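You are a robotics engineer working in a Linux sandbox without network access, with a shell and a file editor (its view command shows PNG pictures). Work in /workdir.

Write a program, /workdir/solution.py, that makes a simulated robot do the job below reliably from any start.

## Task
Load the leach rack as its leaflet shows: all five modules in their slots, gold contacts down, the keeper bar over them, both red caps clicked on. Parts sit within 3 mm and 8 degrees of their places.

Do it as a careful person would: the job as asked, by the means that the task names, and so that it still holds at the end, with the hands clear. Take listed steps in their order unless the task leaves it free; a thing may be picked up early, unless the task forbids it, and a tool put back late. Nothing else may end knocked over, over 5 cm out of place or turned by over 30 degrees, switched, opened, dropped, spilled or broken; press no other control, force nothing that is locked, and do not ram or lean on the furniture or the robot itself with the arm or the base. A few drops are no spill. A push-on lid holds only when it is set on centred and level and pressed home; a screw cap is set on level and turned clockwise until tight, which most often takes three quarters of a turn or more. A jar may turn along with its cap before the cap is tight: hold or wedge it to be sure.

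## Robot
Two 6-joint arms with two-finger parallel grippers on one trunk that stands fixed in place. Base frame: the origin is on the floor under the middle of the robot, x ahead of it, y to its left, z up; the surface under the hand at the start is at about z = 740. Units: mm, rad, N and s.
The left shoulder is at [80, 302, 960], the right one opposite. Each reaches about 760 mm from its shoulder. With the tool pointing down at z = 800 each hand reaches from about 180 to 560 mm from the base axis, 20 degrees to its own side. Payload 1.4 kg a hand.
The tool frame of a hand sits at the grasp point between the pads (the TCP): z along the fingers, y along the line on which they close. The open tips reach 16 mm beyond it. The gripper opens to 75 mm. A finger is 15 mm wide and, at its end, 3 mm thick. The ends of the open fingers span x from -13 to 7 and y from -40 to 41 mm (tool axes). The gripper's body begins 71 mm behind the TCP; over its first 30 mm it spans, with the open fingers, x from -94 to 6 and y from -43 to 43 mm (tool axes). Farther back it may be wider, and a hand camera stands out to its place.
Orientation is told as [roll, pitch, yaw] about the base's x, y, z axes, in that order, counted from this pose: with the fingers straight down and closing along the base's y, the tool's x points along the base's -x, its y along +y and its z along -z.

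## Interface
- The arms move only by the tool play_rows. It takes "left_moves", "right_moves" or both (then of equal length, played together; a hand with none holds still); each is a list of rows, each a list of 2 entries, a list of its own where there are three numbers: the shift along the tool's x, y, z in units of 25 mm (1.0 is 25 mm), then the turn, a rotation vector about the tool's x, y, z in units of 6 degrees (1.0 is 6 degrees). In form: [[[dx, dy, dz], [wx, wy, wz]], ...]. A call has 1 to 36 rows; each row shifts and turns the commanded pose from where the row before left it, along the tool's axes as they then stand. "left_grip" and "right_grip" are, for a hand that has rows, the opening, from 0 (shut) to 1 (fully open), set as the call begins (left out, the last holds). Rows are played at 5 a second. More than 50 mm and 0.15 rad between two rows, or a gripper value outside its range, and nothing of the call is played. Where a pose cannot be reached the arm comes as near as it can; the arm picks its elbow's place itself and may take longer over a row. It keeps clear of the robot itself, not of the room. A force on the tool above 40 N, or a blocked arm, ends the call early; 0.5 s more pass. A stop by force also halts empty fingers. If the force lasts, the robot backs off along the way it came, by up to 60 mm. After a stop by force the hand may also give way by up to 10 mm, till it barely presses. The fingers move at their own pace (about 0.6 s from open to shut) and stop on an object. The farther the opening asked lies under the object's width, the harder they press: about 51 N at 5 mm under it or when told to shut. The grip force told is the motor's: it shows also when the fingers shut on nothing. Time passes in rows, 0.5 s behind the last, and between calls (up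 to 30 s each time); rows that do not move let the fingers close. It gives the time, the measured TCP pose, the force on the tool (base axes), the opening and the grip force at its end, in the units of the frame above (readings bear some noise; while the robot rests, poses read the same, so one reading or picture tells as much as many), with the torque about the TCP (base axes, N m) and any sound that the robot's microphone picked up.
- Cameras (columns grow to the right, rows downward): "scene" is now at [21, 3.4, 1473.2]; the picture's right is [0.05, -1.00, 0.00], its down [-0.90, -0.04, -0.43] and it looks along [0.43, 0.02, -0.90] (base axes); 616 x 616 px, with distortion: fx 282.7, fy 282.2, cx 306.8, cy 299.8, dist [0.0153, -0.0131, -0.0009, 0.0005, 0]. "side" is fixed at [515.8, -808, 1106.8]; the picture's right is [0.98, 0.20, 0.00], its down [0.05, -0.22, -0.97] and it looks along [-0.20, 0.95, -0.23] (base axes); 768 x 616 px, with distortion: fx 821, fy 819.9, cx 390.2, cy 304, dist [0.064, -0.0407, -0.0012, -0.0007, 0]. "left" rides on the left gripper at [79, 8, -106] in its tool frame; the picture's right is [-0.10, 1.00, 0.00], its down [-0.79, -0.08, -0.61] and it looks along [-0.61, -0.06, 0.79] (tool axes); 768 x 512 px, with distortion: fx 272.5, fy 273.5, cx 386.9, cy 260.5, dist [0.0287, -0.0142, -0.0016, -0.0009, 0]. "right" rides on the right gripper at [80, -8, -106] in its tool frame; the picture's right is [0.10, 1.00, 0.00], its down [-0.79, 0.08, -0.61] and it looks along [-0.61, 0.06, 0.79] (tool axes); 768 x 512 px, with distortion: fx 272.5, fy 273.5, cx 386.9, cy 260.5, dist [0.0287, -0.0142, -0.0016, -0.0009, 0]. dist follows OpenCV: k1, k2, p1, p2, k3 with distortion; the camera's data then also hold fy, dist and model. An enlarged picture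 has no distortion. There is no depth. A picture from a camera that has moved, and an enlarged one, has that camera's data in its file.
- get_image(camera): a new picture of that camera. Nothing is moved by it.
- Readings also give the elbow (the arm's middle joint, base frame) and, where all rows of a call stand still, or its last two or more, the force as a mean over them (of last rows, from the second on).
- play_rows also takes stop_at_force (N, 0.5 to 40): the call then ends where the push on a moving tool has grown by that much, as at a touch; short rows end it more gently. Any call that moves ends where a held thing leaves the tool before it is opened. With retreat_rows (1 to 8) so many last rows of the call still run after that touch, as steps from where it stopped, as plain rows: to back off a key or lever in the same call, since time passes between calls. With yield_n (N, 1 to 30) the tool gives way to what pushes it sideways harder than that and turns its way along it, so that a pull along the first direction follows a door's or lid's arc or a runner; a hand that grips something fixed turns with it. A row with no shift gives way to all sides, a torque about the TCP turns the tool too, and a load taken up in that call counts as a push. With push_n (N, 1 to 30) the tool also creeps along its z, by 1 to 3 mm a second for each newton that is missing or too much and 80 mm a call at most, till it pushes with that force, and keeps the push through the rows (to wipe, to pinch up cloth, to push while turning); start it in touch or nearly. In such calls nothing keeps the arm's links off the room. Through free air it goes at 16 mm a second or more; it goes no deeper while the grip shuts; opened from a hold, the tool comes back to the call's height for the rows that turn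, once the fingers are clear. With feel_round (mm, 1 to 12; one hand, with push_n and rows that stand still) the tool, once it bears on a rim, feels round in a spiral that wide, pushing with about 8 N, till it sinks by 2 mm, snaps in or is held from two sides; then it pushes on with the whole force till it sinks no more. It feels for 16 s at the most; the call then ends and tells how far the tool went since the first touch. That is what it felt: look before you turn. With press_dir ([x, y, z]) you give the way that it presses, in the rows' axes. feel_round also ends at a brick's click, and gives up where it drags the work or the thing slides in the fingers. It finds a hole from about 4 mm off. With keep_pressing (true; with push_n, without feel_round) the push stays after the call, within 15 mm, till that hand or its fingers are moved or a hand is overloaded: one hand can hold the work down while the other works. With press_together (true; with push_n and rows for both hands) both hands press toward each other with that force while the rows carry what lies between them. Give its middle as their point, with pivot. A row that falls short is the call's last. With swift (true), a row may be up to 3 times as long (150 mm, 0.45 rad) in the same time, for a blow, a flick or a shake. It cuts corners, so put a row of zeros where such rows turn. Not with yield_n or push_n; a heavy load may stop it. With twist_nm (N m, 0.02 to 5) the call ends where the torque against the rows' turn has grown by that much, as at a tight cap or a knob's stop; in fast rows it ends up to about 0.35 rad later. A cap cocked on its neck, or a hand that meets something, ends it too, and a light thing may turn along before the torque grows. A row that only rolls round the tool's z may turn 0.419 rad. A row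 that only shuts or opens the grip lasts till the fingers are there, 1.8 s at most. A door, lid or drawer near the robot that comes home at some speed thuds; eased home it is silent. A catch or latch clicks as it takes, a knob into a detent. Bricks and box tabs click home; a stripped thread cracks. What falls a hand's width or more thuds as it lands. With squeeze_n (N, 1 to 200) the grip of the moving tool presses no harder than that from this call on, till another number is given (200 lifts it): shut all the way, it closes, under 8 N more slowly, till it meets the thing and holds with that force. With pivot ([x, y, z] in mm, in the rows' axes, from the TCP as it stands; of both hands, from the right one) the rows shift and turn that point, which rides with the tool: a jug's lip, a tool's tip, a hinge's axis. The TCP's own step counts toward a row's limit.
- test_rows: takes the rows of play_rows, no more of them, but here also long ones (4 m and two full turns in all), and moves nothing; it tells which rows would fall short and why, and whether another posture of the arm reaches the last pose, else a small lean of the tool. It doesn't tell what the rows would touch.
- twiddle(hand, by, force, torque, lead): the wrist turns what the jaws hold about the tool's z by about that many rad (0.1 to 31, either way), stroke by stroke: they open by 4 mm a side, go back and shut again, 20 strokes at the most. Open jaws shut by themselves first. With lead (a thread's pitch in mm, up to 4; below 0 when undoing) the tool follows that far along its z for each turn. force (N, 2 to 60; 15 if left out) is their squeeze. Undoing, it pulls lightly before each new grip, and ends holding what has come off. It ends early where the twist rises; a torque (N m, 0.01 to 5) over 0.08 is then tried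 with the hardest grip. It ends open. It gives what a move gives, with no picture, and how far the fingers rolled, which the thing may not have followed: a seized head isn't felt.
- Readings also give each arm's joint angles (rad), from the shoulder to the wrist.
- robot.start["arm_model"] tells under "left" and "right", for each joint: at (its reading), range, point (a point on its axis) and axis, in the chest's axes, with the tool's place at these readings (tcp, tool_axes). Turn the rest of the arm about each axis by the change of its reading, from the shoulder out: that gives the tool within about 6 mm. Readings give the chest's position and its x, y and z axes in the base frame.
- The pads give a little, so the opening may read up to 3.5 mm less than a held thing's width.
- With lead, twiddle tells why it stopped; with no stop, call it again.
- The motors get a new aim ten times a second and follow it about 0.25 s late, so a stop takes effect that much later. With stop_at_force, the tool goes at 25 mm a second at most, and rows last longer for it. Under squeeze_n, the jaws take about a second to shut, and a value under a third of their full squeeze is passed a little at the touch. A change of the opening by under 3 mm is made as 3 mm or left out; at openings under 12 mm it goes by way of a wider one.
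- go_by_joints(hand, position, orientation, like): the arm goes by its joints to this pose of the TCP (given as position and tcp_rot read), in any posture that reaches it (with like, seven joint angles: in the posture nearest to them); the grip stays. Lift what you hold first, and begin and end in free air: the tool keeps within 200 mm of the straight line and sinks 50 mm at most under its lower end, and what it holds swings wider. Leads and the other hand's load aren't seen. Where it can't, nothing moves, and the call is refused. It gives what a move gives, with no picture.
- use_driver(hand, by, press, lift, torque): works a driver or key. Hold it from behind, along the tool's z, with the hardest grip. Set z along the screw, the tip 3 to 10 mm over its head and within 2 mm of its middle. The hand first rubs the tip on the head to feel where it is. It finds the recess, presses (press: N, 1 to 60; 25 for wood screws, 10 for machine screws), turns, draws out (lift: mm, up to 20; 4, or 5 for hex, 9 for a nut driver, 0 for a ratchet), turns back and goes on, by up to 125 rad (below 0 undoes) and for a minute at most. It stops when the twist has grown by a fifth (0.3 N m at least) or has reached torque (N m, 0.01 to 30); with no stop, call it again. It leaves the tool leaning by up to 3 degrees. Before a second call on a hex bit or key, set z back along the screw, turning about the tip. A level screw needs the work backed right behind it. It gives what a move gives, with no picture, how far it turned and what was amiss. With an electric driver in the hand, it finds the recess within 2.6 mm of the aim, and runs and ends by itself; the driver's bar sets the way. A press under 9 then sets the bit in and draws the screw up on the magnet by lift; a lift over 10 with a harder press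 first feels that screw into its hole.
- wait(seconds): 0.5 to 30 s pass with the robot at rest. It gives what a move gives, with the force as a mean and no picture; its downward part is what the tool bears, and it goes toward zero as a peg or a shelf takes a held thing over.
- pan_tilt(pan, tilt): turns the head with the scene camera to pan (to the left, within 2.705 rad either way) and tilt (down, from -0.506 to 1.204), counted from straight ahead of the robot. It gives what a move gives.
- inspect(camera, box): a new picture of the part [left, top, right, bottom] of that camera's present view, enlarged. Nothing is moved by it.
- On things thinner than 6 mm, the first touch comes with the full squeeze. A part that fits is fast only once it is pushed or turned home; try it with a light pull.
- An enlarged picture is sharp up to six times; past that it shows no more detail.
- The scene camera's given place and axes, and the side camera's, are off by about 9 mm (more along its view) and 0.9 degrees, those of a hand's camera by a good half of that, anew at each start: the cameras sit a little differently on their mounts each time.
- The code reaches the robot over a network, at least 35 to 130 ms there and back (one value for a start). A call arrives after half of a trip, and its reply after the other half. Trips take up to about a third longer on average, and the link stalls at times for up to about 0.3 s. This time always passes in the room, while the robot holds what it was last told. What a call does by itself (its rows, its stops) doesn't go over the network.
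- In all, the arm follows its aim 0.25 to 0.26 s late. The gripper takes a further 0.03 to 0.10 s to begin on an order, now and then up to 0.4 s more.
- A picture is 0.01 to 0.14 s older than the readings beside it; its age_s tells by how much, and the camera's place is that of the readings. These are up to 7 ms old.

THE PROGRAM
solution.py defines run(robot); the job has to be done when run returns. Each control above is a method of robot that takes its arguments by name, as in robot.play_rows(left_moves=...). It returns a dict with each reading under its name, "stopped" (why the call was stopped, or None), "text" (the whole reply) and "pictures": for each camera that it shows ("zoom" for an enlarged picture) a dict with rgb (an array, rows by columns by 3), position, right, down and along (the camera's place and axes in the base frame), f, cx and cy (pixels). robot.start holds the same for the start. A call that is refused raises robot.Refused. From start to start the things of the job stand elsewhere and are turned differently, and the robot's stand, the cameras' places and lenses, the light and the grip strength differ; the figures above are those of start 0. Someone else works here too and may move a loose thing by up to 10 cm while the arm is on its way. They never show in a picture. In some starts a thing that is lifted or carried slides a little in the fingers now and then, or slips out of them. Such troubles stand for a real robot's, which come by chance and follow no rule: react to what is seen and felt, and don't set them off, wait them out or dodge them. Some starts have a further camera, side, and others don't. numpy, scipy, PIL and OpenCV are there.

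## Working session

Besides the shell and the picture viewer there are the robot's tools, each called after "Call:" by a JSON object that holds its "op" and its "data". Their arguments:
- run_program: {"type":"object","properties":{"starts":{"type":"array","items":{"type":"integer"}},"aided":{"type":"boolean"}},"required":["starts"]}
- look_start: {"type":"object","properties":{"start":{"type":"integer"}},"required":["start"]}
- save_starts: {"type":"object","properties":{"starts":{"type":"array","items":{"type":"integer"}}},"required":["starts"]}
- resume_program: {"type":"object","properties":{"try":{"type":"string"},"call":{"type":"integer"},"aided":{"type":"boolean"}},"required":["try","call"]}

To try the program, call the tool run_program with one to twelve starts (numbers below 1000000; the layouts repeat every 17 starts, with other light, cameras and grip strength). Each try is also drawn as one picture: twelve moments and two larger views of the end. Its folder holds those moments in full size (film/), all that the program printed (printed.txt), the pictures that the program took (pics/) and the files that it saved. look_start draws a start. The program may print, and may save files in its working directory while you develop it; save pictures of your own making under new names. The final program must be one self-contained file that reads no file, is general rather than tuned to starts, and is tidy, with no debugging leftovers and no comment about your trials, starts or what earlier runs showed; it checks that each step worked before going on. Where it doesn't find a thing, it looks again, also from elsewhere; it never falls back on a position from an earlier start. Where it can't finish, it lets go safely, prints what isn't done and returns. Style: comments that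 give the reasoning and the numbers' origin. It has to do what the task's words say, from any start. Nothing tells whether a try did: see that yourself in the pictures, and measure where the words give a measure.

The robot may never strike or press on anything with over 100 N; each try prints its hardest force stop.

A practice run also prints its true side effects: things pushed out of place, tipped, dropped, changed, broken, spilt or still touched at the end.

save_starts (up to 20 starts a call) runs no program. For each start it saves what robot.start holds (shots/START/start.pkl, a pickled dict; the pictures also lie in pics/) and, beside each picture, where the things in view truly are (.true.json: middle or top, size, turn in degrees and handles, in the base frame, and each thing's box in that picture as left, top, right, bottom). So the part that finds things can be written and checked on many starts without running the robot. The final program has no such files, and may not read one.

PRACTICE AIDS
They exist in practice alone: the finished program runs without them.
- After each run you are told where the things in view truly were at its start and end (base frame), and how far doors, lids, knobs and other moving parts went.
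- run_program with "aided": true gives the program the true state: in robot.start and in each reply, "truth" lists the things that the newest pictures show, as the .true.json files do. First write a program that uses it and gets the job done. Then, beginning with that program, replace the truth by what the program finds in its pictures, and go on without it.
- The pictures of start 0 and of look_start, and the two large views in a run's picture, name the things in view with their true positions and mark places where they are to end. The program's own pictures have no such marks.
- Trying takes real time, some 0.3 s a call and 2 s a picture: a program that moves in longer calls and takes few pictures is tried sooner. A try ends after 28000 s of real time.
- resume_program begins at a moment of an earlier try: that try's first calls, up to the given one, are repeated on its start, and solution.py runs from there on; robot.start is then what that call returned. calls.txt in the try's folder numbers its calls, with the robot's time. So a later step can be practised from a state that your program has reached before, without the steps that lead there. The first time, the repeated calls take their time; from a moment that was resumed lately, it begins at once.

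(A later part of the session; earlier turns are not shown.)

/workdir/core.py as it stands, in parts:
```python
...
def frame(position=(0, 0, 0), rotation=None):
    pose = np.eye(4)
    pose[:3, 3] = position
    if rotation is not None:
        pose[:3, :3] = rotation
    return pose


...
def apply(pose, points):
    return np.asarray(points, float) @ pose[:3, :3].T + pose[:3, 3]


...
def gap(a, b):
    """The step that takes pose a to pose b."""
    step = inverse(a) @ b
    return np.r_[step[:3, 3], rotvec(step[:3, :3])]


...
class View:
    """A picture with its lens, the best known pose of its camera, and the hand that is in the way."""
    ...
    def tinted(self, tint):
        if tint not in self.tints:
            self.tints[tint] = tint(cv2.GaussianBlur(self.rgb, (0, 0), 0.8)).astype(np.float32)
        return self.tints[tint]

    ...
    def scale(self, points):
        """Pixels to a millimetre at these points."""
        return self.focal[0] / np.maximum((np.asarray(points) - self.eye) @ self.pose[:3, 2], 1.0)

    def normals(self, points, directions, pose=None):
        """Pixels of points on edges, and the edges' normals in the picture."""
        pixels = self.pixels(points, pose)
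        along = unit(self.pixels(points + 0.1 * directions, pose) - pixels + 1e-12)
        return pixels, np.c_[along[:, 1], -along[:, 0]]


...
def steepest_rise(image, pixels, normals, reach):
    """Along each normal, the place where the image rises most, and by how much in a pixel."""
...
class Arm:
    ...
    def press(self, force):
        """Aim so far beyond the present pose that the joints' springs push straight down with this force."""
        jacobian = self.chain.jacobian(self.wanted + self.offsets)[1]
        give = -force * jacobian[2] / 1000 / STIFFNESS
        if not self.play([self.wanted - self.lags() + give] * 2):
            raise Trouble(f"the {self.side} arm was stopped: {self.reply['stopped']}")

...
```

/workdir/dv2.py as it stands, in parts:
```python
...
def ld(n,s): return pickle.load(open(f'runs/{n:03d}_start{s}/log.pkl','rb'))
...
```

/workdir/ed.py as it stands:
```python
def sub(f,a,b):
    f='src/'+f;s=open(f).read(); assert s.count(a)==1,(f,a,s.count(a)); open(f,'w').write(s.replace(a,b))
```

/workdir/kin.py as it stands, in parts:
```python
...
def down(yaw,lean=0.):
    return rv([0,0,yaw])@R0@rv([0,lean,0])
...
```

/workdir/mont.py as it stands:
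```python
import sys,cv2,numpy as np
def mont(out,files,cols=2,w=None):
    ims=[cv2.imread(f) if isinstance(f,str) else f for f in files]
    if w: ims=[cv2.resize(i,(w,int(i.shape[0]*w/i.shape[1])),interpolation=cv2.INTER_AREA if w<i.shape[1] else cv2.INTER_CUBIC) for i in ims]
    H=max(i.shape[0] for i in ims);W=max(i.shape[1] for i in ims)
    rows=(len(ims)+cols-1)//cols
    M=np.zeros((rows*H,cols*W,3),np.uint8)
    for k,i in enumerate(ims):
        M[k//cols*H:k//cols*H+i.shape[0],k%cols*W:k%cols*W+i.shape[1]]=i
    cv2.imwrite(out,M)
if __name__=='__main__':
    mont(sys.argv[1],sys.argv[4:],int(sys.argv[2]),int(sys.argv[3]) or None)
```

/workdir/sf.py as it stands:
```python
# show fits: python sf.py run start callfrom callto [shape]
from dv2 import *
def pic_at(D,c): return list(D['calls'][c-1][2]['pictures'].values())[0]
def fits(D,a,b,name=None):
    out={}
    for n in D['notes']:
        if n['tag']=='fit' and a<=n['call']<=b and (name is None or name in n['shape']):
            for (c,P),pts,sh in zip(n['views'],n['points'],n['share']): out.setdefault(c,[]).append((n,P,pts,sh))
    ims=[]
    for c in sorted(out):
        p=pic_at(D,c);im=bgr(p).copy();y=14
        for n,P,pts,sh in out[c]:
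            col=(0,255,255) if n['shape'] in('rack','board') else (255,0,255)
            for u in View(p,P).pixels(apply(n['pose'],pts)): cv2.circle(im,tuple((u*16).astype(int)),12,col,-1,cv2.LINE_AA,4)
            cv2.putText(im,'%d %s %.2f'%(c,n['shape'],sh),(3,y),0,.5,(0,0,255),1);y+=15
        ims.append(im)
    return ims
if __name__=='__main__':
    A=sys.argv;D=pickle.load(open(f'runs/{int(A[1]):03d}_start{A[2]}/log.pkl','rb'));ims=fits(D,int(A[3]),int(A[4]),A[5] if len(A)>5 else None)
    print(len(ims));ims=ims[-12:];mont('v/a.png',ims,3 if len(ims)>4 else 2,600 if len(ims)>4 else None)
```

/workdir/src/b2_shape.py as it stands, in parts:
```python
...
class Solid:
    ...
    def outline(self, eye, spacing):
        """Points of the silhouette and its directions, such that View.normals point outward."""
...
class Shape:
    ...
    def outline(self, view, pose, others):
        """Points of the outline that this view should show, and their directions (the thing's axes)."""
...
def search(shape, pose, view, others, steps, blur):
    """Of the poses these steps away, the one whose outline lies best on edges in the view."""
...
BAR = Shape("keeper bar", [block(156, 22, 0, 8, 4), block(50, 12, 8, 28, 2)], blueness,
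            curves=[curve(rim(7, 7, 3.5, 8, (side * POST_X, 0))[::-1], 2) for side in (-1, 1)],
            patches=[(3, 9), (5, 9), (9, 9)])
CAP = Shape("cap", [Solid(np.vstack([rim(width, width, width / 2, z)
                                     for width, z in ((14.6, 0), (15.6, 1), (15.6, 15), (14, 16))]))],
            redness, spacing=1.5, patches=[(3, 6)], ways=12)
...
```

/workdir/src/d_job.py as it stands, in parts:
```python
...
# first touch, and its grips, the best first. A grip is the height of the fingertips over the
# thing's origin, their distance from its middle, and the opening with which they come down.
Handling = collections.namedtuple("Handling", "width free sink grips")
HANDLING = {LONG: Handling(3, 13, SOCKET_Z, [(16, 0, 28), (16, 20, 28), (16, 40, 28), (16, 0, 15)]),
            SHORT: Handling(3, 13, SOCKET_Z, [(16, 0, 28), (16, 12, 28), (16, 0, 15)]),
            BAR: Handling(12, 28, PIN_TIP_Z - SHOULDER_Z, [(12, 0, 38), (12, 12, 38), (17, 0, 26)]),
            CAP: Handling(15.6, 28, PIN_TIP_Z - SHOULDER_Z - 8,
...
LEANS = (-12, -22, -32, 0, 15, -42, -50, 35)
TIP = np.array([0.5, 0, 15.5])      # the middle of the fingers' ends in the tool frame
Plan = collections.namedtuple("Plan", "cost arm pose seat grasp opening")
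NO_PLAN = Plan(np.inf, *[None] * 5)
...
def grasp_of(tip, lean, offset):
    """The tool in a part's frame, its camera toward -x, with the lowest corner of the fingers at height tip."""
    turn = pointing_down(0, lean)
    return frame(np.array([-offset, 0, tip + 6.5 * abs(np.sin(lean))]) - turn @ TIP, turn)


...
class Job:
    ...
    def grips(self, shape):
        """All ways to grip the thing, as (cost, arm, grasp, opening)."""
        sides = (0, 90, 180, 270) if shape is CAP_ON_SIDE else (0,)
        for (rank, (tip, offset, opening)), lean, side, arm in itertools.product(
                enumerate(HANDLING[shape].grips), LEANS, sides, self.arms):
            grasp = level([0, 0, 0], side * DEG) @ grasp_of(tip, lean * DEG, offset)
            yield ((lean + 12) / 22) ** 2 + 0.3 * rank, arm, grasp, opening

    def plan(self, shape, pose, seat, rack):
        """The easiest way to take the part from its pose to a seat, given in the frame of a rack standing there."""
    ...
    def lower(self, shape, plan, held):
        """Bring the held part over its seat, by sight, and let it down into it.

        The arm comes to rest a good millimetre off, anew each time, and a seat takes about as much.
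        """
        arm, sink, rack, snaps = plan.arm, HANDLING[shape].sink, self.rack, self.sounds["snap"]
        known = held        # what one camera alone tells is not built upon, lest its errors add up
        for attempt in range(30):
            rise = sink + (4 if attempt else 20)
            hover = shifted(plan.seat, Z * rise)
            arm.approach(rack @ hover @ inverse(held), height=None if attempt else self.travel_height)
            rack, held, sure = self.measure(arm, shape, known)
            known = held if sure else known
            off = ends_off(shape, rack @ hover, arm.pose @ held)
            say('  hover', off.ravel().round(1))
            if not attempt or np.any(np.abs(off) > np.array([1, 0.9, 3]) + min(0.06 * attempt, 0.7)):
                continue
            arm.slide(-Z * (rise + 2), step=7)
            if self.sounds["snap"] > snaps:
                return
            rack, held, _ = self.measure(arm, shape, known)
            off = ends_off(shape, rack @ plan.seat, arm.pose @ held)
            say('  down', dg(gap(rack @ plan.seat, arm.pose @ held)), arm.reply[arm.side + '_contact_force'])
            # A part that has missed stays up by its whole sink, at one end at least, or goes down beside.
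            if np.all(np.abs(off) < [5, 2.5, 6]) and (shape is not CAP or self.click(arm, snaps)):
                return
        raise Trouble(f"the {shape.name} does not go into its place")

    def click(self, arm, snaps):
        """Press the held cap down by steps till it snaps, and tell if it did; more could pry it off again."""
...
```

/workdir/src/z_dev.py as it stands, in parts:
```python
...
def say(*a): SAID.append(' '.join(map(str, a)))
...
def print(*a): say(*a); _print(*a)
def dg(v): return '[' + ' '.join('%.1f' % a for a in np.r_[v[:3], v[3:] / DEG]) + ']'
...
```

View /workdir/v/a.png

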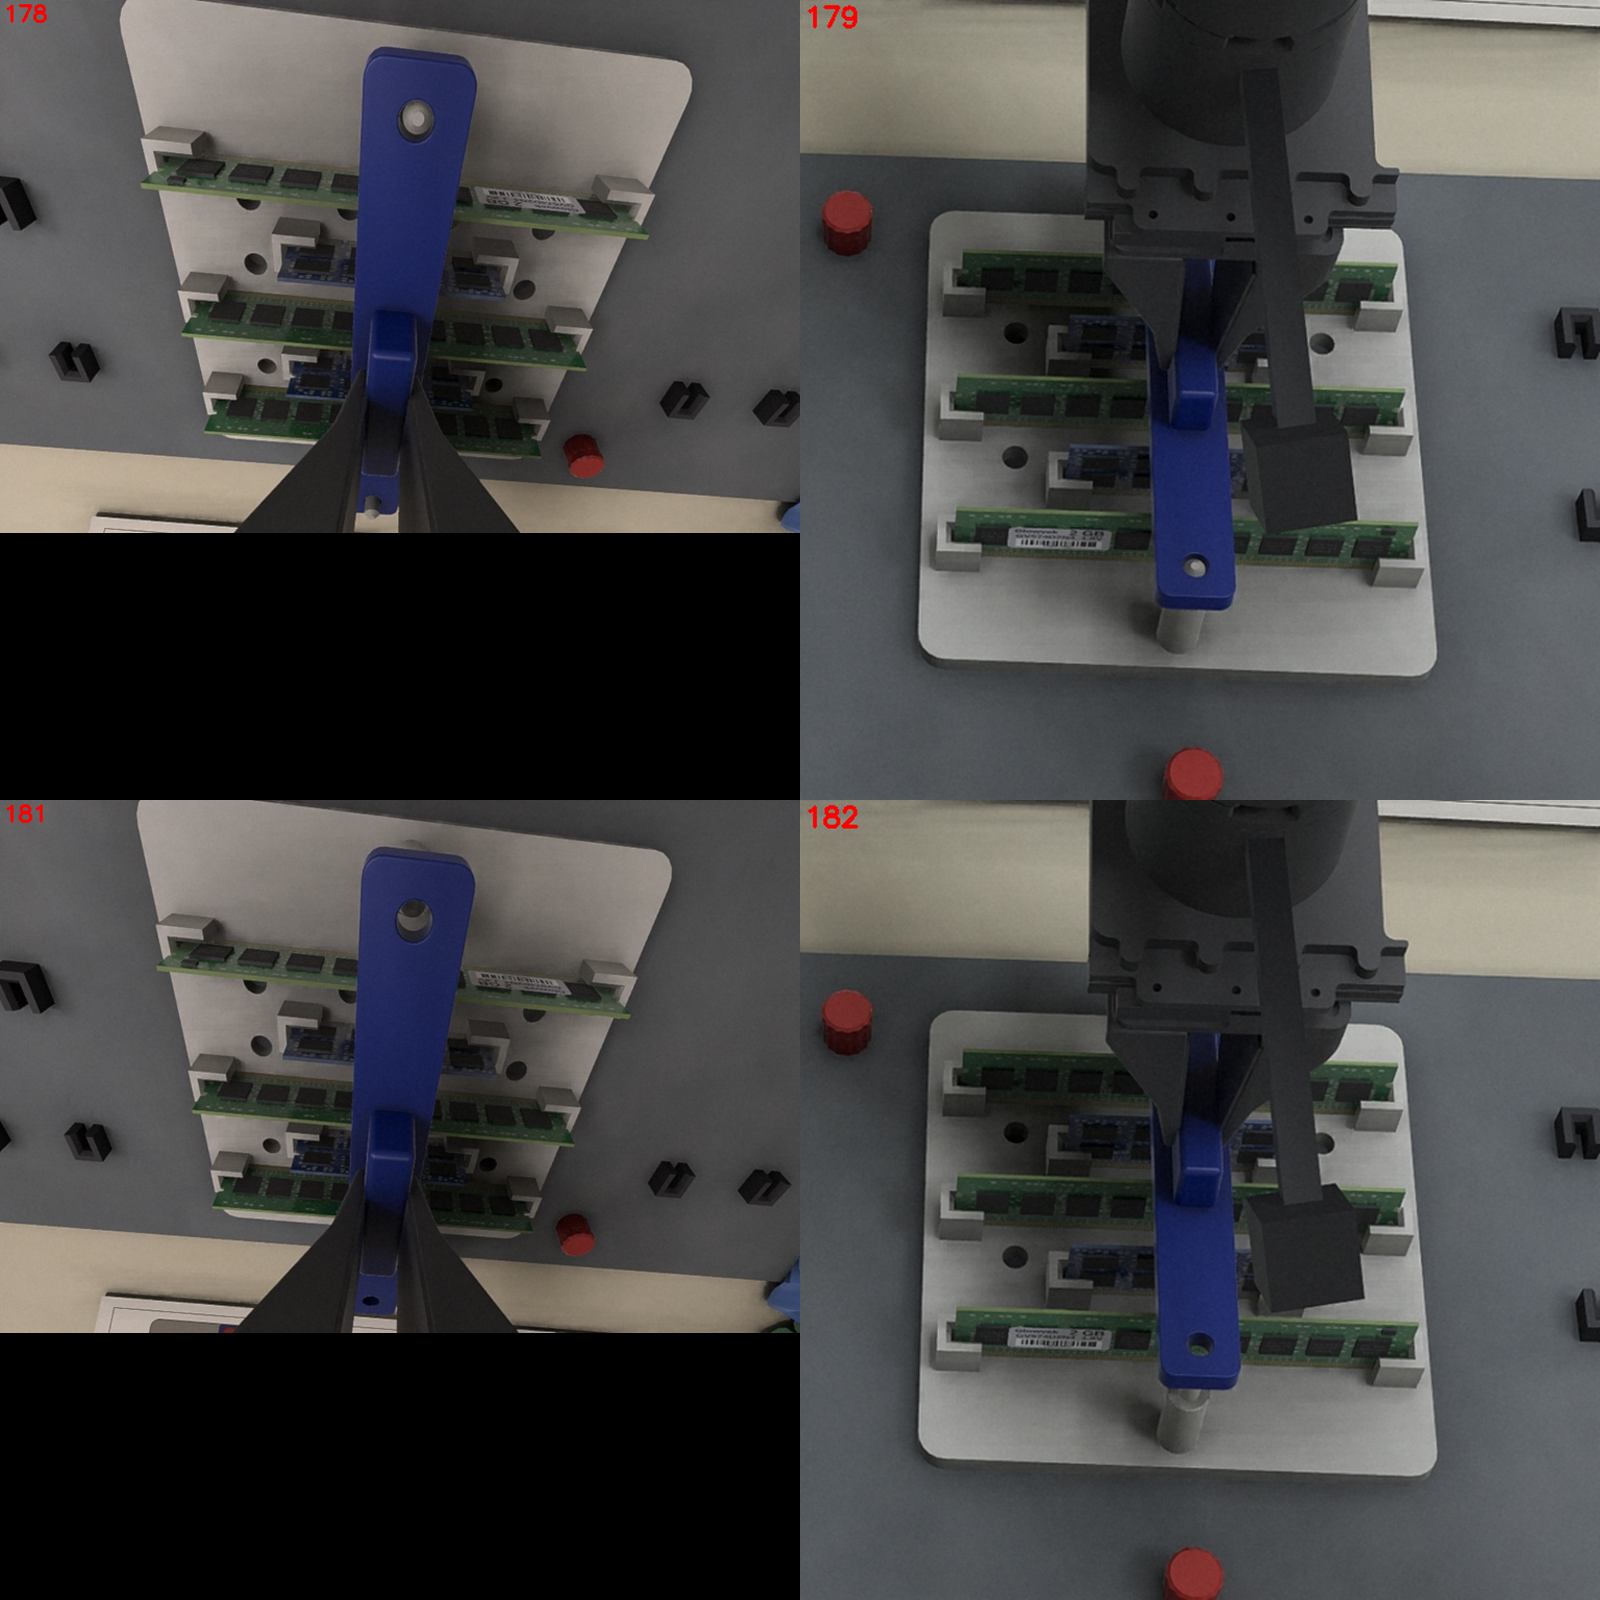

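```bash
cd /workdir && for d in runs/02[1-6]_*; do echo -n "$(basename $d) "; awk '/^keeper bar/{p=1; printf "%s %s | ", $3, $(NF-10)} /^cap /{p=0} p&&/  hover/{h=$0} p&&/  down/{n++; if(n<5||0) {gsub(/  +/," ",h); printf "%s ->%s;", h, $0}}' $d/said.txt | sed 's/  */ /g; s/hover//g; s/down//g' | cut -c1-420; echo; done
```

```text
021_start1 right lean |  [-0.8 -0. 0.7 -0.8 -0.1 0.3] ->  [0.9 -0.7 -0.4 0.4 -0.2 -0.0] [-0.4, 0.0, 1.4];

021_start14 right 746.] |  [-0. 0.4 -1. -0. -0.2 0.4] ->  [0.3 0.0 0.3 0.2 0.5 0.2] [-1.1, 0.4, 2.4];

021_start18 right lean |  [-1. -0. -2.1 -1. 0.2 -2.6] ->  [0.6 -0.9 0.9 0.5 -1.6 -0.2] [-6.2, -2.8, 2.2];

021_start3 right 749.] |  [ 0.7 0.4 -0.5 0.7 0.8 1.7] ->  [0.5 -0.5 1.3 -0.2 -0.6 0.2] [-0.7, 0.8, 4.6];

022_start1 
023_start35 right lean |  [-1. 0.1 0.6 -1.1 -0.1 2.6] ->  [0.8 -0.6 -0.4 0.1 0.1 -0.2] [3.2, 2.4, 3.0];

023_start36 right 747.] |  [ 0.9 -0.3 -0.2 0.9 -0.9 -0.1] ->  [0.8 -0.4 0.5 0.4 -0.4 -0.4] [4.2, 2.6, 3.9];

023_start37 right 752.] |  [-0.1 0.2 -1.5 -0.1 0.2 -1.6] ->  [-0.0 -0.4 0.6 -0.0 0.5 0.2] [0.6, 1.4, 2.6];

023_start38 right lean |  [0.1 0.9 1.8 0.1 0.5 2.7] ->  [0.9 0.3 6.4 -0.1 0.0 -0.2] [2.9, 3.6, 5.5];  [ 0.7 -0.2 -1. 0.7 -0.2 -0.7] ->  [0.7 -0.3 6.2 0.1 0.2 -0.0] [2.2, 3.8, 5.4];  [ 0.1 0.1 -1. 0.1 0.5 0.1] ->  [0.8 -0.3 5.8 0.1 -0.3 0.1] [0.7, 1.6, 6.3];  [ 0.7 0.9 -0.1 0.7 0.7 0.7] ->  [0.9 0.1 4.4 -0.1 -0.4 0.1] [3.4, 4.2, 5.8];

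023_start39 right lean |  [ 0.9 -0.2 0.6 0.9 0.2 3.3] ->  [0.7 -0.3 1.7 -0.1 -0.1 0.1] [-0.1, 0.6, 3.3];

023_start48 right 747.] |  [ 0.9 -0.2 1.4 0.9 -0.3 -0.6] ->  [0.7 -0.5 0.2 -0.0 0.9 0.1] [-0.1, -0.2, 3.7];

024_start37 
025_start37 
026_start40 right 749.] |  [1.1 0.1 0.3 1.1 0.7 2.3] ->  [0.5 -0.3 5.5 0.2 -0.6 0.3] [1.1, 3.0, 5.7];  [ 0.8 0.3 -0.4 0.8 -0.3 -0.1] ->  [0.4 -0.4 7.2 0.5 -0.3 -0.2] [-5.0, -2.8, 5.9];  [-0.1 -0.6 -0.8 -0.1 -0.2 1.3] ->  [0.4 -0.2 7.6 0.0 -0.7 0.1] [2.1, 2.4, 7.1];  [-0.2 -1.1 -0.3 -0.2 -0.9 -0.8] ->  [0.4 -0.3 8.0 -0.0 0.4 0.0] [0.8, 1.5, 7.8];

026_start41 right 745.] |  [-0.6 -0.6 -0.7 -0.6 -0.4 -1.4] ->  [0.8 -0.6 -0.8 0.2 0.1 -0.1] [1.3, 0.6, 2.5];

026_start42 left 747.] |  [-0.4 0.2 1.1 -0.4 -0.7 0.4] ->  [0.3 -0.5 0.2 -0.1 0.0 -0.3] [-0.1, -0.6, 2.9];

026_start43 right lean |  [-0.6 0.2 -0.9 -0.6 0.3 -0.4] ->  [1.2 -0.2 -0.5 0.3 -0.2 0.2] [-1.7, 1.1, 2.5];

026_start44 right lean |  [ 0.5 -0.7 0.2 0.5 -0.5 0.3] ->  [1.2 -0.5 1.0 0.1 -1.2 0.1] [1.8, 2.4, 3.3];

026_start45 right lean |  [-0.4 0.3 -0.8 -0.4 0.4 -1. ] ->  [0.7 0.5 -0.2 0.1 -0.5 -0.1] [-0.1, 1.5, 3.4];

026_start46 left lean |  [ 0.4 -0.1 -2. 0.4 -0.7 -0.7] ->  [0.8 -0.5 3.7 -0.0 -0.6 -0.2] [0.6, -1.4, 5.7];

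026_start54 right 750.] |  [0.6 0.1 0.8 0.6 0.3 0.9] ->  [0.7 -0.1 -0.8 0.1 0.9 0.0] [-2.6, -0.7, 1.6];
```

```bash
cd /workdir && cat e_scrub.py | head -50; cat e_nudge.py | head -40; cat e_sp.py e_lim.py; cat mk.sh
```

```text
def scrub(arm, depth, radius, turns, per=6):
    base = arm.wanted
    pose = arm.chain.pose(base + arm.offsets)
    n = turns * per
    aims = []
    for k in range(n):
        r = radius * (0.35 + 0.65 * k / (n - 1)); a = 2 * np.pi * k / per
        aims.append(arm.line(base, np.array([r * np.cos(a), r * np.sin(a), 0]), 1)[0] - arm.lags() * [0, 1, 0, 0, 0, 0])
    arm.play(aims + [base - arm.lags()])

def run(robot):
    job = Job(robot)
    for arm in job.arms: job.park(arm)
    job.head.turn_to(np.array([470, 0, PLATE_Z]))
    job.calibrate(); job.take_stock(); job.survey([s for s, _ in SEATS])
    shape, seat = SEATS[0]
    plan, pose = job.choose(shape, seat, job.rack); arm = plan.arm
    job.loose = [p for p in job.loose if p[1] is not pose]
    gripped = held = between_pads(job.take(shape, plan, job.surroundings()))
    how = HANDLING[shape]; rack = job.rack; rng = np.random.default_rng(0)
    hover = shifted(plan.seat, Z * (how.sink + 20))
    arm.approach(rack @ hover @ inverse(held), height=job.travel_height)
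    rack, held = job.measure(arm, shape, gripped)
    hover = shifted(plan.seat, Z * (how.sink + 4))
    for trial in range(24):
        a = rng.uniform(0, 7); d = np.array([np.cos(a), np.sin(a), 0]) * 1.8
        arm.approach(rack @ shifted(hover, d) @ inverse(held))
        rack, held = job.measure(arm, shape, gripped)
        off = ends_off(shape, rack @ hover, arm.pose @ held)
        method = trial % 3
        arm.slide(-Z * (9 if method < 2 else 5), step=5)
        z0 = gap(rack @ plan.seat, arm.pose @ held)[:3]; t0 = arm.reply['time_s']; txt = ''
        if method == 0: scrub(arm, 5, 6, 5)
        elif method == 1: scrub(arm, 5, 8.5, 5)
        else:
            down = list(arm.pose[:3, :3].T @ -Z)
            r = robot.play_rows(**{arm.side + '_moves': [[[0, 0, 0], [0, 0, 0]]] * 3}, push_n=4, feel_round=4, press_dir=down)
            arm.take_reading(r); txt = [l for l in r['text'].splitlines() if ':' not in l[:30] or 'feel' in l or 'touch' in l]
            arm.wanted = arm.aim = arm.motors; arm.command = arm.chain.pose(arm.aim); arm.out_of_step.add(arm.side)
        z1 = gap(rack @ plan.seat, arm.pose @ held)[:3]
        r0 = job.rack
        rack, held = job.measure(arm, shape, gripped)
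        say('TRIAL', method, off[:, :2].ravel().round(1), z0.round(1), z1.round(1), dg(gap(rack @ plan.seat, arm.pose @ held)), 'rack', gap(r0, job.rack)[:2].round(1), round(arm.reply['time_s'] - t0), txt if trial < 6 else '')
        arm.wanted = arm.motors; arm.follow([arm.wanted])
        arm.slide(Z * 30)
        if method == 2: say('   after', ((arm.motors - arm.wanted) * 1000).round(), (arm.pose - arm.chain.pose(arm.wanted + arm.offsets))[:3, 3].round(1))
        arm.get_in_step()

def run(robot):
    job = Job(robot)
    rng = np.random.default_rng(1)
    arm = job.arms[1]
    job.park(job.arms[0])
    for pos, yaw, lean in (([560, -110, 830], 90, -32), ([450, -40, 830], 90, -12), ([560, -80, 850], 0, -32)):
        for rep in range(3):
            goal = frame(np.array(pos) + rng.normal(size=3) * 2, pointing_down(yaw * DEG, lean * DEG))
            arm.approach(goal, opening=0)
            goal = shifted(goal, rng.normal(size=3) * 1.0)
            end = arm.angles(goal)
            say('goal', pos, rep, end.round(2))
            for k in range(7):
                err = goal[:3, 3] - arm.pose[:3, 3]
                J = arm.chain.jacobian(arm.motors)[1]
                dq = np.linalg.solve(J[:3, :3], err)
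                say('  err', err.round(1), 'dq', (dq * 1000).round(1), 'm-aim', ((arm.motors - arm.aim) * 1000).round().astype(int))
                if k == 6: break
                aim = arm.aim.copy()
                for j in range(3):
                    if abs(dq[j]) * np.linalg.norm(J[:3, j]) < 0.3: continue
                    side = -np.sign(dq[j])
                    if side == arm.sides[j]: aim[j] += dq[j]
                    else:
                        aim[j] = arm.motors[j] + dq[j] - 0.7 * arm.lag[int(side)][j]; arm.sides[j] = side
                arm.play([aim])
            arm.wanted = arm.motors
def lower(self, shape, plan, held):
    arm, sink, rack = plan.arm, HANDLING[shape].sink, self.rack
    known = held; k = 0
    for attempt in range(70):
        rise = sink + (4 if attempt else 20)
        hover = shifted(plan.seat, Z * rise)
        arm.approach(rack @ hover @ inverse(held), height=None if attempt else self.travel_height)
        rack, held, sure = self.measure(arm, shape, known)
        known = held if sure else known
        off = ends_off(shape, rack @ hover, arm.pose @ held)
        say('  hover', off.ravel().round(1))
        if not attempt or np.any(np.abs(off) > np.array([1, 0.9, 3])): continue
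        step = (7, 1.5, 3.5)[k % 3]; k += 1
        arm.slide(-Z * 9, step=step)
        r2, h2, _ = self.measure(arm, shape, known)
        say('EXP', step, off.ravel().round(1), dg(gap(r2 @ plan.seat, arm.pose @ h2)), arm.reply[arm.side + '_contact_force'])
        if k >= 21: break
    raise SystemError('done')
Job.lower = lower
LIMIT=[150]
cd /workdir; cat src/a_base.py src/b_view.py src/b2_shape.py src/c_arm.py src/d_job.py > core.py; cat core.py $1 src/z_dev.py > solution.py; python -c "import solution"
```

```bash
cd /workdir && cat > t25.py <<'E'
import glob,re,sys,numpy as np,collections
np.set_printoptions(suppress=True,precision=2,linewidth=170)
R=collections.defaultdict(list)
for d in sorted(glob.glob('runs/0*')):
    if int(d[5:8])<int(sys.argv[1]): continue
    try: L=open(d+'/said.txt').read().splitlines()
    except: continue
    for l in L:
        m=re.match(r'(long module|short module|keeper bar|cap) (left|right) .*lean (-?\d+) .*yaws (-?\d+) (-?\d+)',l)
        if m: kind,side,lean,yaw=m[1],m[2],int(m[3]),int(m[5])*np.pi/180
        if l.startswith('  down'):
            v=np.array(re.search(r'\[(.*?)\]',l)[1].split(),float)
            if v[2]<4:
                c,s=np.cos(yaw),np.sin(yaw)
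                R[kind,side].append([c*v[0]-s*v[1],s*v[0]+c*v[1],v[2],v[0],v[1]])
for k in sorted(R):
    a=np.array(R[k]);print(k,len(a),'rack xy,z; own xy',np.median(a,0),a.std(0))
E
python t25.py 23
```

```text
('cap', 'left') 7 rack xy,z; own xy [ 0.4  -0.55  1.1   0.5  -0.1 ] [0.39 0.2  0.42 0.4  0.18]
('cap', 'right') 18 rack xy,z; own xy [ 0.09 -0.12  1.   -0.05 -0.2 ] [0.78 0.98 0.78 1.22 0.19]
('keeper bar', 'left') 2 rack xy,z; own xy [ 0.55 -0.5   1.95  0.55 -0.5 ] [0.25 0.   1.75 0.25 0.  ]
('keeper bar', 'right') 11 rack xy,z; own xy [ 0.8 -0.4 -0.1  0.8 -0.4] [0.31 0.32 0.75 0.31 0.32]
('long module', 'left') 28 rack xy,z; own xy [ 0.2  -0.05  0.5   0.05  0.2 ] [1.25 1.11 0.48 1.11 1.25]
('long module', 'right') 12 rack xy,z; own xy [ 0.2 -0.1  0.3 -0.1 -0.2] [0.18 0.38 0.39 0.38 0.18]
('short module', 'left') 2 rack xy,z; own xy [-0.1  -0.05  0.65  0.05 -0.1 ] [0.1  0.05 0.05 0.05 0.1 ]
('short module', 'right') 26 rack xy,z; own xy [ 0.1 -0.2  0.6 -0.2 -0.1] [0.23 0.32 0.35 0.32 0.23]
```

```bash
cd /workdir && cat > t26.py <<'E'
from dv2 import *
from sf import pic_at
import collections
R=collections.defaultdict(list)
for s in (40,41,42,43,44,45,46):
    D=ld(26,s)
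    N=[n for n in D['notes'] if n['tag']=='fit' and n['shape']=='keeper bar']
    seen=set()
    for n in N[::-1]:
        for k,((c,P),pts,sh) in enumerate(zip(n['views'],n['points'],n['share'])):
            if sh<0.85 or c in seen or (s==40 and 170<c<310): continue
            seen.add(c)
            cam=D['calls'][c-1][1]['camera'];v=View(pic_at(D,c),P)
            p0,d0=BAR.outline(v,n['pose'],[])
            keep=np.array([np.abs(pts-p).sum(1).min()<0.3 for p in p0]);p0,d0=p0[keep],d0[keep]
            pix,nor=v.normals(apply(n['pose'],p0),d0@n['pose'][:3,:3].T)
            sc=v.scale(apply(n['pose'],p0))
            f,_=steepest_rise(-v.tinted(BAR.tint),pix,nor,max(1.5*v.scale(n['pose'][:3,3]),2))
            off=((f-pix)*nor).sum(1)/sc
            for p,d,o in zip(p0,d0,off):
                hole=np.hypot(abs(p[0])-68,p[1])<4
                if hole: key='hole%+d '%np.sign(p[0])+('outer' if abs(p[0])>70.5 else 'inner' if abs(p[0])<65.5 else 'side')
                elif abs(p[0])>77: key='end%+d z%d'%(np.sign(p[0]),round(p[2]))
                elif abs(p[1])>10.5 and abs(d[0])>.9: key='side z%d'%round(p[2])
                else: continue
                R['scene' if cam=='scene' else 'hand',key].append(o)
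    del D
for k in sorted(R):
    if len(R[k])>15: print(k,len(R[k]),round(np.median(R[k]),2))
E
python t26.py
```

```text
('hand', 'end+1 z8') 196 0.05
('hand', 'end-1 z0') 400 -0.1
('hand', 'hole+1 inner') 94 0.02
('hand', 'hole+1 outer') 130 0.48
('hand', 'hole+1 side') 326 0.49
('hand', 'hole-1 inner') 144 0.01
('hand', 'hole-1 outer') 140 -0.17
('hand', 'hole-1 side') 455 -0.12
('hand', 'side z0') 270 -0.13
('hand', 'side z8') 3430 -0.07
('scene', 'end+1 z0') 31 -0.93
('scene', 'end+1 z8') 114 -0.51
('scene', 'end-1 z0') 371 -0.25
('scene', 'end-1 z8') 29 -0.11
('scene', 'hole+1 inner') 26 0.56
('scene', 'hole+1 outer') 24 0.55
('scene', 'hole+1 side') 89 0.69
('scene', 'hole-1 inner') 20 0.56
('scene', 'hole-1 outer') 41 -0.12
('scene', 'hole-1 side') 112 0.34
('scene', 'side z0') 2291 -0.27
('scene', 'side z8') 1682 -0.22
```

```bash
cd /workdir && python - <<'E'
from ed import sub
sub('d_job.py','''TIP = np.array([0.5, 0, 15.5])      # the middle of the fingers' ends in the tool frame
''','''# In the tool frame: the middle of the fingers' ends, and that of the part of the pads that grips.
TIP, PAD = np.array([0.5, 0, 15.5]), np.array([-3, 0, 3.5])
''')
sub('d_job.py','''    return frame(np.array([-offset, 0, tip + 6.5 * abs(np.sin(lean))]) - turn @ TIP, turn)''',
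'''    return frame([-offset - turn[0] @ PAD, 0, tip + 6.5 * abs(np.sin(lean)) - turn[2] @ TIP], turn)''')
sub('d_job.py','''[(16, 0, 28), (16, 20, 28), (16, 40, 28), (16, 0, 15)]''','''[(16, 0, 28), (16, 22, 28), (16, 44, 28), (16, 0, 15)]''')
sub('d_job.py','''[(16, 0, 28), (16, 12, 28), (16, 0, 15)]''','''[(16, 0, 28), (16, 16, 28), (16, 0, 15)]''')
sub('d_job.py','''[(12, 0, 38), (12, 12, 38), (17, 0, 26)]''','''[(12, 0, 38), (12, 14, 38), (17, 0, 26)]''')
sub('d_job.py','''# thing's origin, their distance from its middle, and the opening with which they come down.''','''# thing's origin, the pads' distance from its middle, and the opening with which they come down.''')
sub('d_job.py','''            if np.all(np.abs(off) < [5, 2.5, 6]) and (shape is not CAP or self.click(arm, snaps)):
                return
''','''            if np.all(np.abs(off) < [5, 2.5, max(6, sink - 6)]):
                if shape is not CAP and off[:, 2].max() > 3:
                    arm.press(12)       # it rubs on one side, and the soft arm pushes with only 5 N
                    say('  pressed', dg(gap(rack @ plan.seat, arm.pose @ held)))
                if shape is not CAP or self.click(arm, snaps):
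                    return
''')
E
grep -n "survey" runs/026_start42/said.txt | cut -c1-700; awk '/^long module/{n++} n==2' runs/026_start45/said.txt | cut -c1-150 | head -45; cat runs/026_start42/printed.txt | head -30
```

```text
3:survey 12 [('cap', array([571., -52., 747.])), ('short module', array([493., -56., 747.])), ('short module', array([ 489., -101.,  747.])), ('cap', array([540., 213., 747.])), ('long module', array([440., 299., 747.])), ('long module', array([440., 254., 747.])), ('long module', array([441., 209., 747.])), ('keeper bar', array([307., 106., 747.]))]
89:survey 2 [('cap', array([509., -23., 747.]))]
long module left 1.51 [489. 151. 748.] lean 32 [-7.8  0.  32.9] 28 yaws 0 -90 2
   take 70 60 [-1.2 -0.2 58.0 0.7 0.1 0.1] [0.63 0.61] [0.8 0.0 0.1 -0.3 -0.0 0.1]
   take 72 0 [2.2 -0.5 -0.0 -0.0 -0.1 0.0] [0.58 0.62 0.55] [-0.9 -0.0 -0.3 -0.4 0.0 0.1]
   measure 76 [1. 1.] [0.0 0.0 -0.5 -0.1 -0.0 0.0] [0.59 0.95] [-0.1 -0.0 0.1 0.0 -0.7 0.1]
  hover [ 0.7 -0.4 -1.4  0.6 -0.8 -0.2]
   measure 79 [1. 1.] [-0.2 0.0 -0.1 -0.1 -0.0 -0.1] [0.54 0.99] [-0.1 -0.1 -0.2 0.1 0.1 0.0]
  hover [-1.9  1.5 -0.6 -1.9  1.2 -1. ]
   measure 82 [1. 1.] [-0.2 0.0 -0.3 -0.1 -0.1 -0.1] [0.53 1.  ] [-0.1 -0.1 -0.1 0.1 0.1 0.1]
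  hover [-1.2 -0.4 -3.4 -1.2 -0.6 -3.7]
   measure 85 [0.99 1.  ] [-0.2 0.1 -0.2 -0.1 0.0 -0.0] [0.53 0.97] [0.0 -0.1 0.0 0.1 -0.3 0.0]
  hover [1.4 1.4 0.8 1.4 1.1 1.4]
   measure 88 [1. 1.] [0.0 0.1 -0.3 -0.1 -0.0 -0.0] [0.53 0.98] [0.2 -0.1 -0.0 0.1 0.0 0.0]
  hover [-0.5  0.9  0.9 -0.5  0.9  0.3]
   measure 91 [0.98 1.  ] [-0.5 -0.3 -0.8 -0.1 0.1 -0.1] [0.53 0.96] [-0.3 -0.1 -0.0 0.1 0.3 0.0]
  down [4.2 6.0 14.2 1.3 -0.9 0.0] [6.0, -3.0, 7.6]
   measure 94 [0.99 1.  ] [-0.3 0.1 -0.1 -0.1 -0.0 -0.0] [0.52 0.99] [-0.5 -0.1 0.0 0.1 0.7 0.0]
  hover [ 1.1  0.4 -0.3  1.1  0.5 -1.1]
   measure 97 [0.99 1.  ] [-0.6 -0.7 -1.2 -0.1 -0.0 -0.1] [0.52 0.99] [-0.4 -0.1 0.1 0.1 -0.1 -0.0]
  down [0.9 0.4 12.5 -0.4 -0.8 -0.1] [0.6, -0.3, 6.5]
   measure 100 [0.99 1.  ] [-0.3 -0.0 -0.5 -0.1 -0.0 0.0] [0.53 1.  ] [-0.4 -0.1 0.4 0.1 -0.1 -0.0]
  hover [ 1.7 -1.4 -0.1  1.7 -1.7 -0.2]
   measure 103 [1. 1.] [-0.3 0.3 -0.4 -0.0 -0.1 -0.0] [0.52 0.99] [0.2 -0.1 -0.4 0.1 0.1 0.0]
  hover [ 0.8 -0.3 -0.5  0.8 -0.1 -0.2]
   measure 106 [1. 1.] [-1.3 -1.2 -1.3 -0.1 -0.0 -0.1] [0.51 1.  ] [-0.3 -0.1 -0.1 0.1 -0.1 -0.1]
  down [0.9 0.4 12.2 -0.3 -1.0 -0.0] [-0.2, 0.9, 5.8]
   measure 109 [1. 1.] [-0.1 -0.0 -0.2 -0.1 -0.1 -0.1] [0.52 1.  ] [0.1 -0.1 -0.0 0.1 -0.0 0.0]
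  hover [ 1.3 -1.2  0.2  1.3 -1.4  0.6]
   measure 112 [1. 1.] [0.0 -0.4 0.1 -0.2 -0.1 -0.1] [0.52 1.  ] [-0.2 -0.1 -0.0 0.1 -0.1 0.0]
  hover [ 0.1 -0.4 -0.7  0.1  0.1 -0.5]
   measure 115 [1. 1.] [-0.9 -0.9 -1.2 -0.0 -0.1 -0.2] [0.52 1.  ] [0.1 -0.1 -0.0 0.1 0.0 -0.2]
  down [0.8 0.3 11.6 -0.2 -1.1 -0.3] [-1.5, 1.4, 5.3]
   measure 118 [1. 1.] [-0.3 -0.1 -0.2 -0.1 -0.1 0.0] [0.52 1.  ] [-0.1 -0.1 0.1 0.1 0.1 0.1]
  hover [ 0.8 -0.3 -2.   0.8 -0.5 -1.7]
   measure 121 [0.99 1.  ] [-1.1 -1.2 -1.3 -0.1 -0.0 -0.2] [0.52 1.  ] [0.0 -0.1 -0.1 0.1 -0.1 -0.1]
  down [1.0 0.4 12.5 -0.2 -0.9 -0.1] [1.6, 1.3, 7.2]
   measure 124 [0.99 1.  ] [-0.2 0.0 -0.4 -0.1 -0.1 0.0] [0.52 1.  ] [0.2 -0.1 -0.2 0.1 0.1 0.1]
  hover [ 2.5 -1.4 -1.5  2.5 -1.3 -2.2]
   measure 127 [1. 1.] [-0.3 -0.2 -0.3 -0.1 -0.1 -0.1] [0.52 1.  ] [0.1 -0.1 -0.0 0.1 -0.2 0.1]
  hover [0.8 0.7 1.4 0.8 1.  2.2]
   measure 130 [0.97 0.99] [-0.3 0.1 -0.5 -0.1 -0.0 -0.1] [0.85 1.  ] [-0.2 -0.0 0.3 -0.0 0.2 -0.0]
  down [0.6 0.1 0.7 -0.2 -0.3 -0.1] [4.4, -1.7, 3.4]
  check 135 long module 0.9 [1.]
TROUBLE 195 the cap is not where it was
The rack is loaded: five modules, the keeper bar and both caps.
```

```bash
cd /workdir && sh mk.sh
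```

```text
(no output)
```

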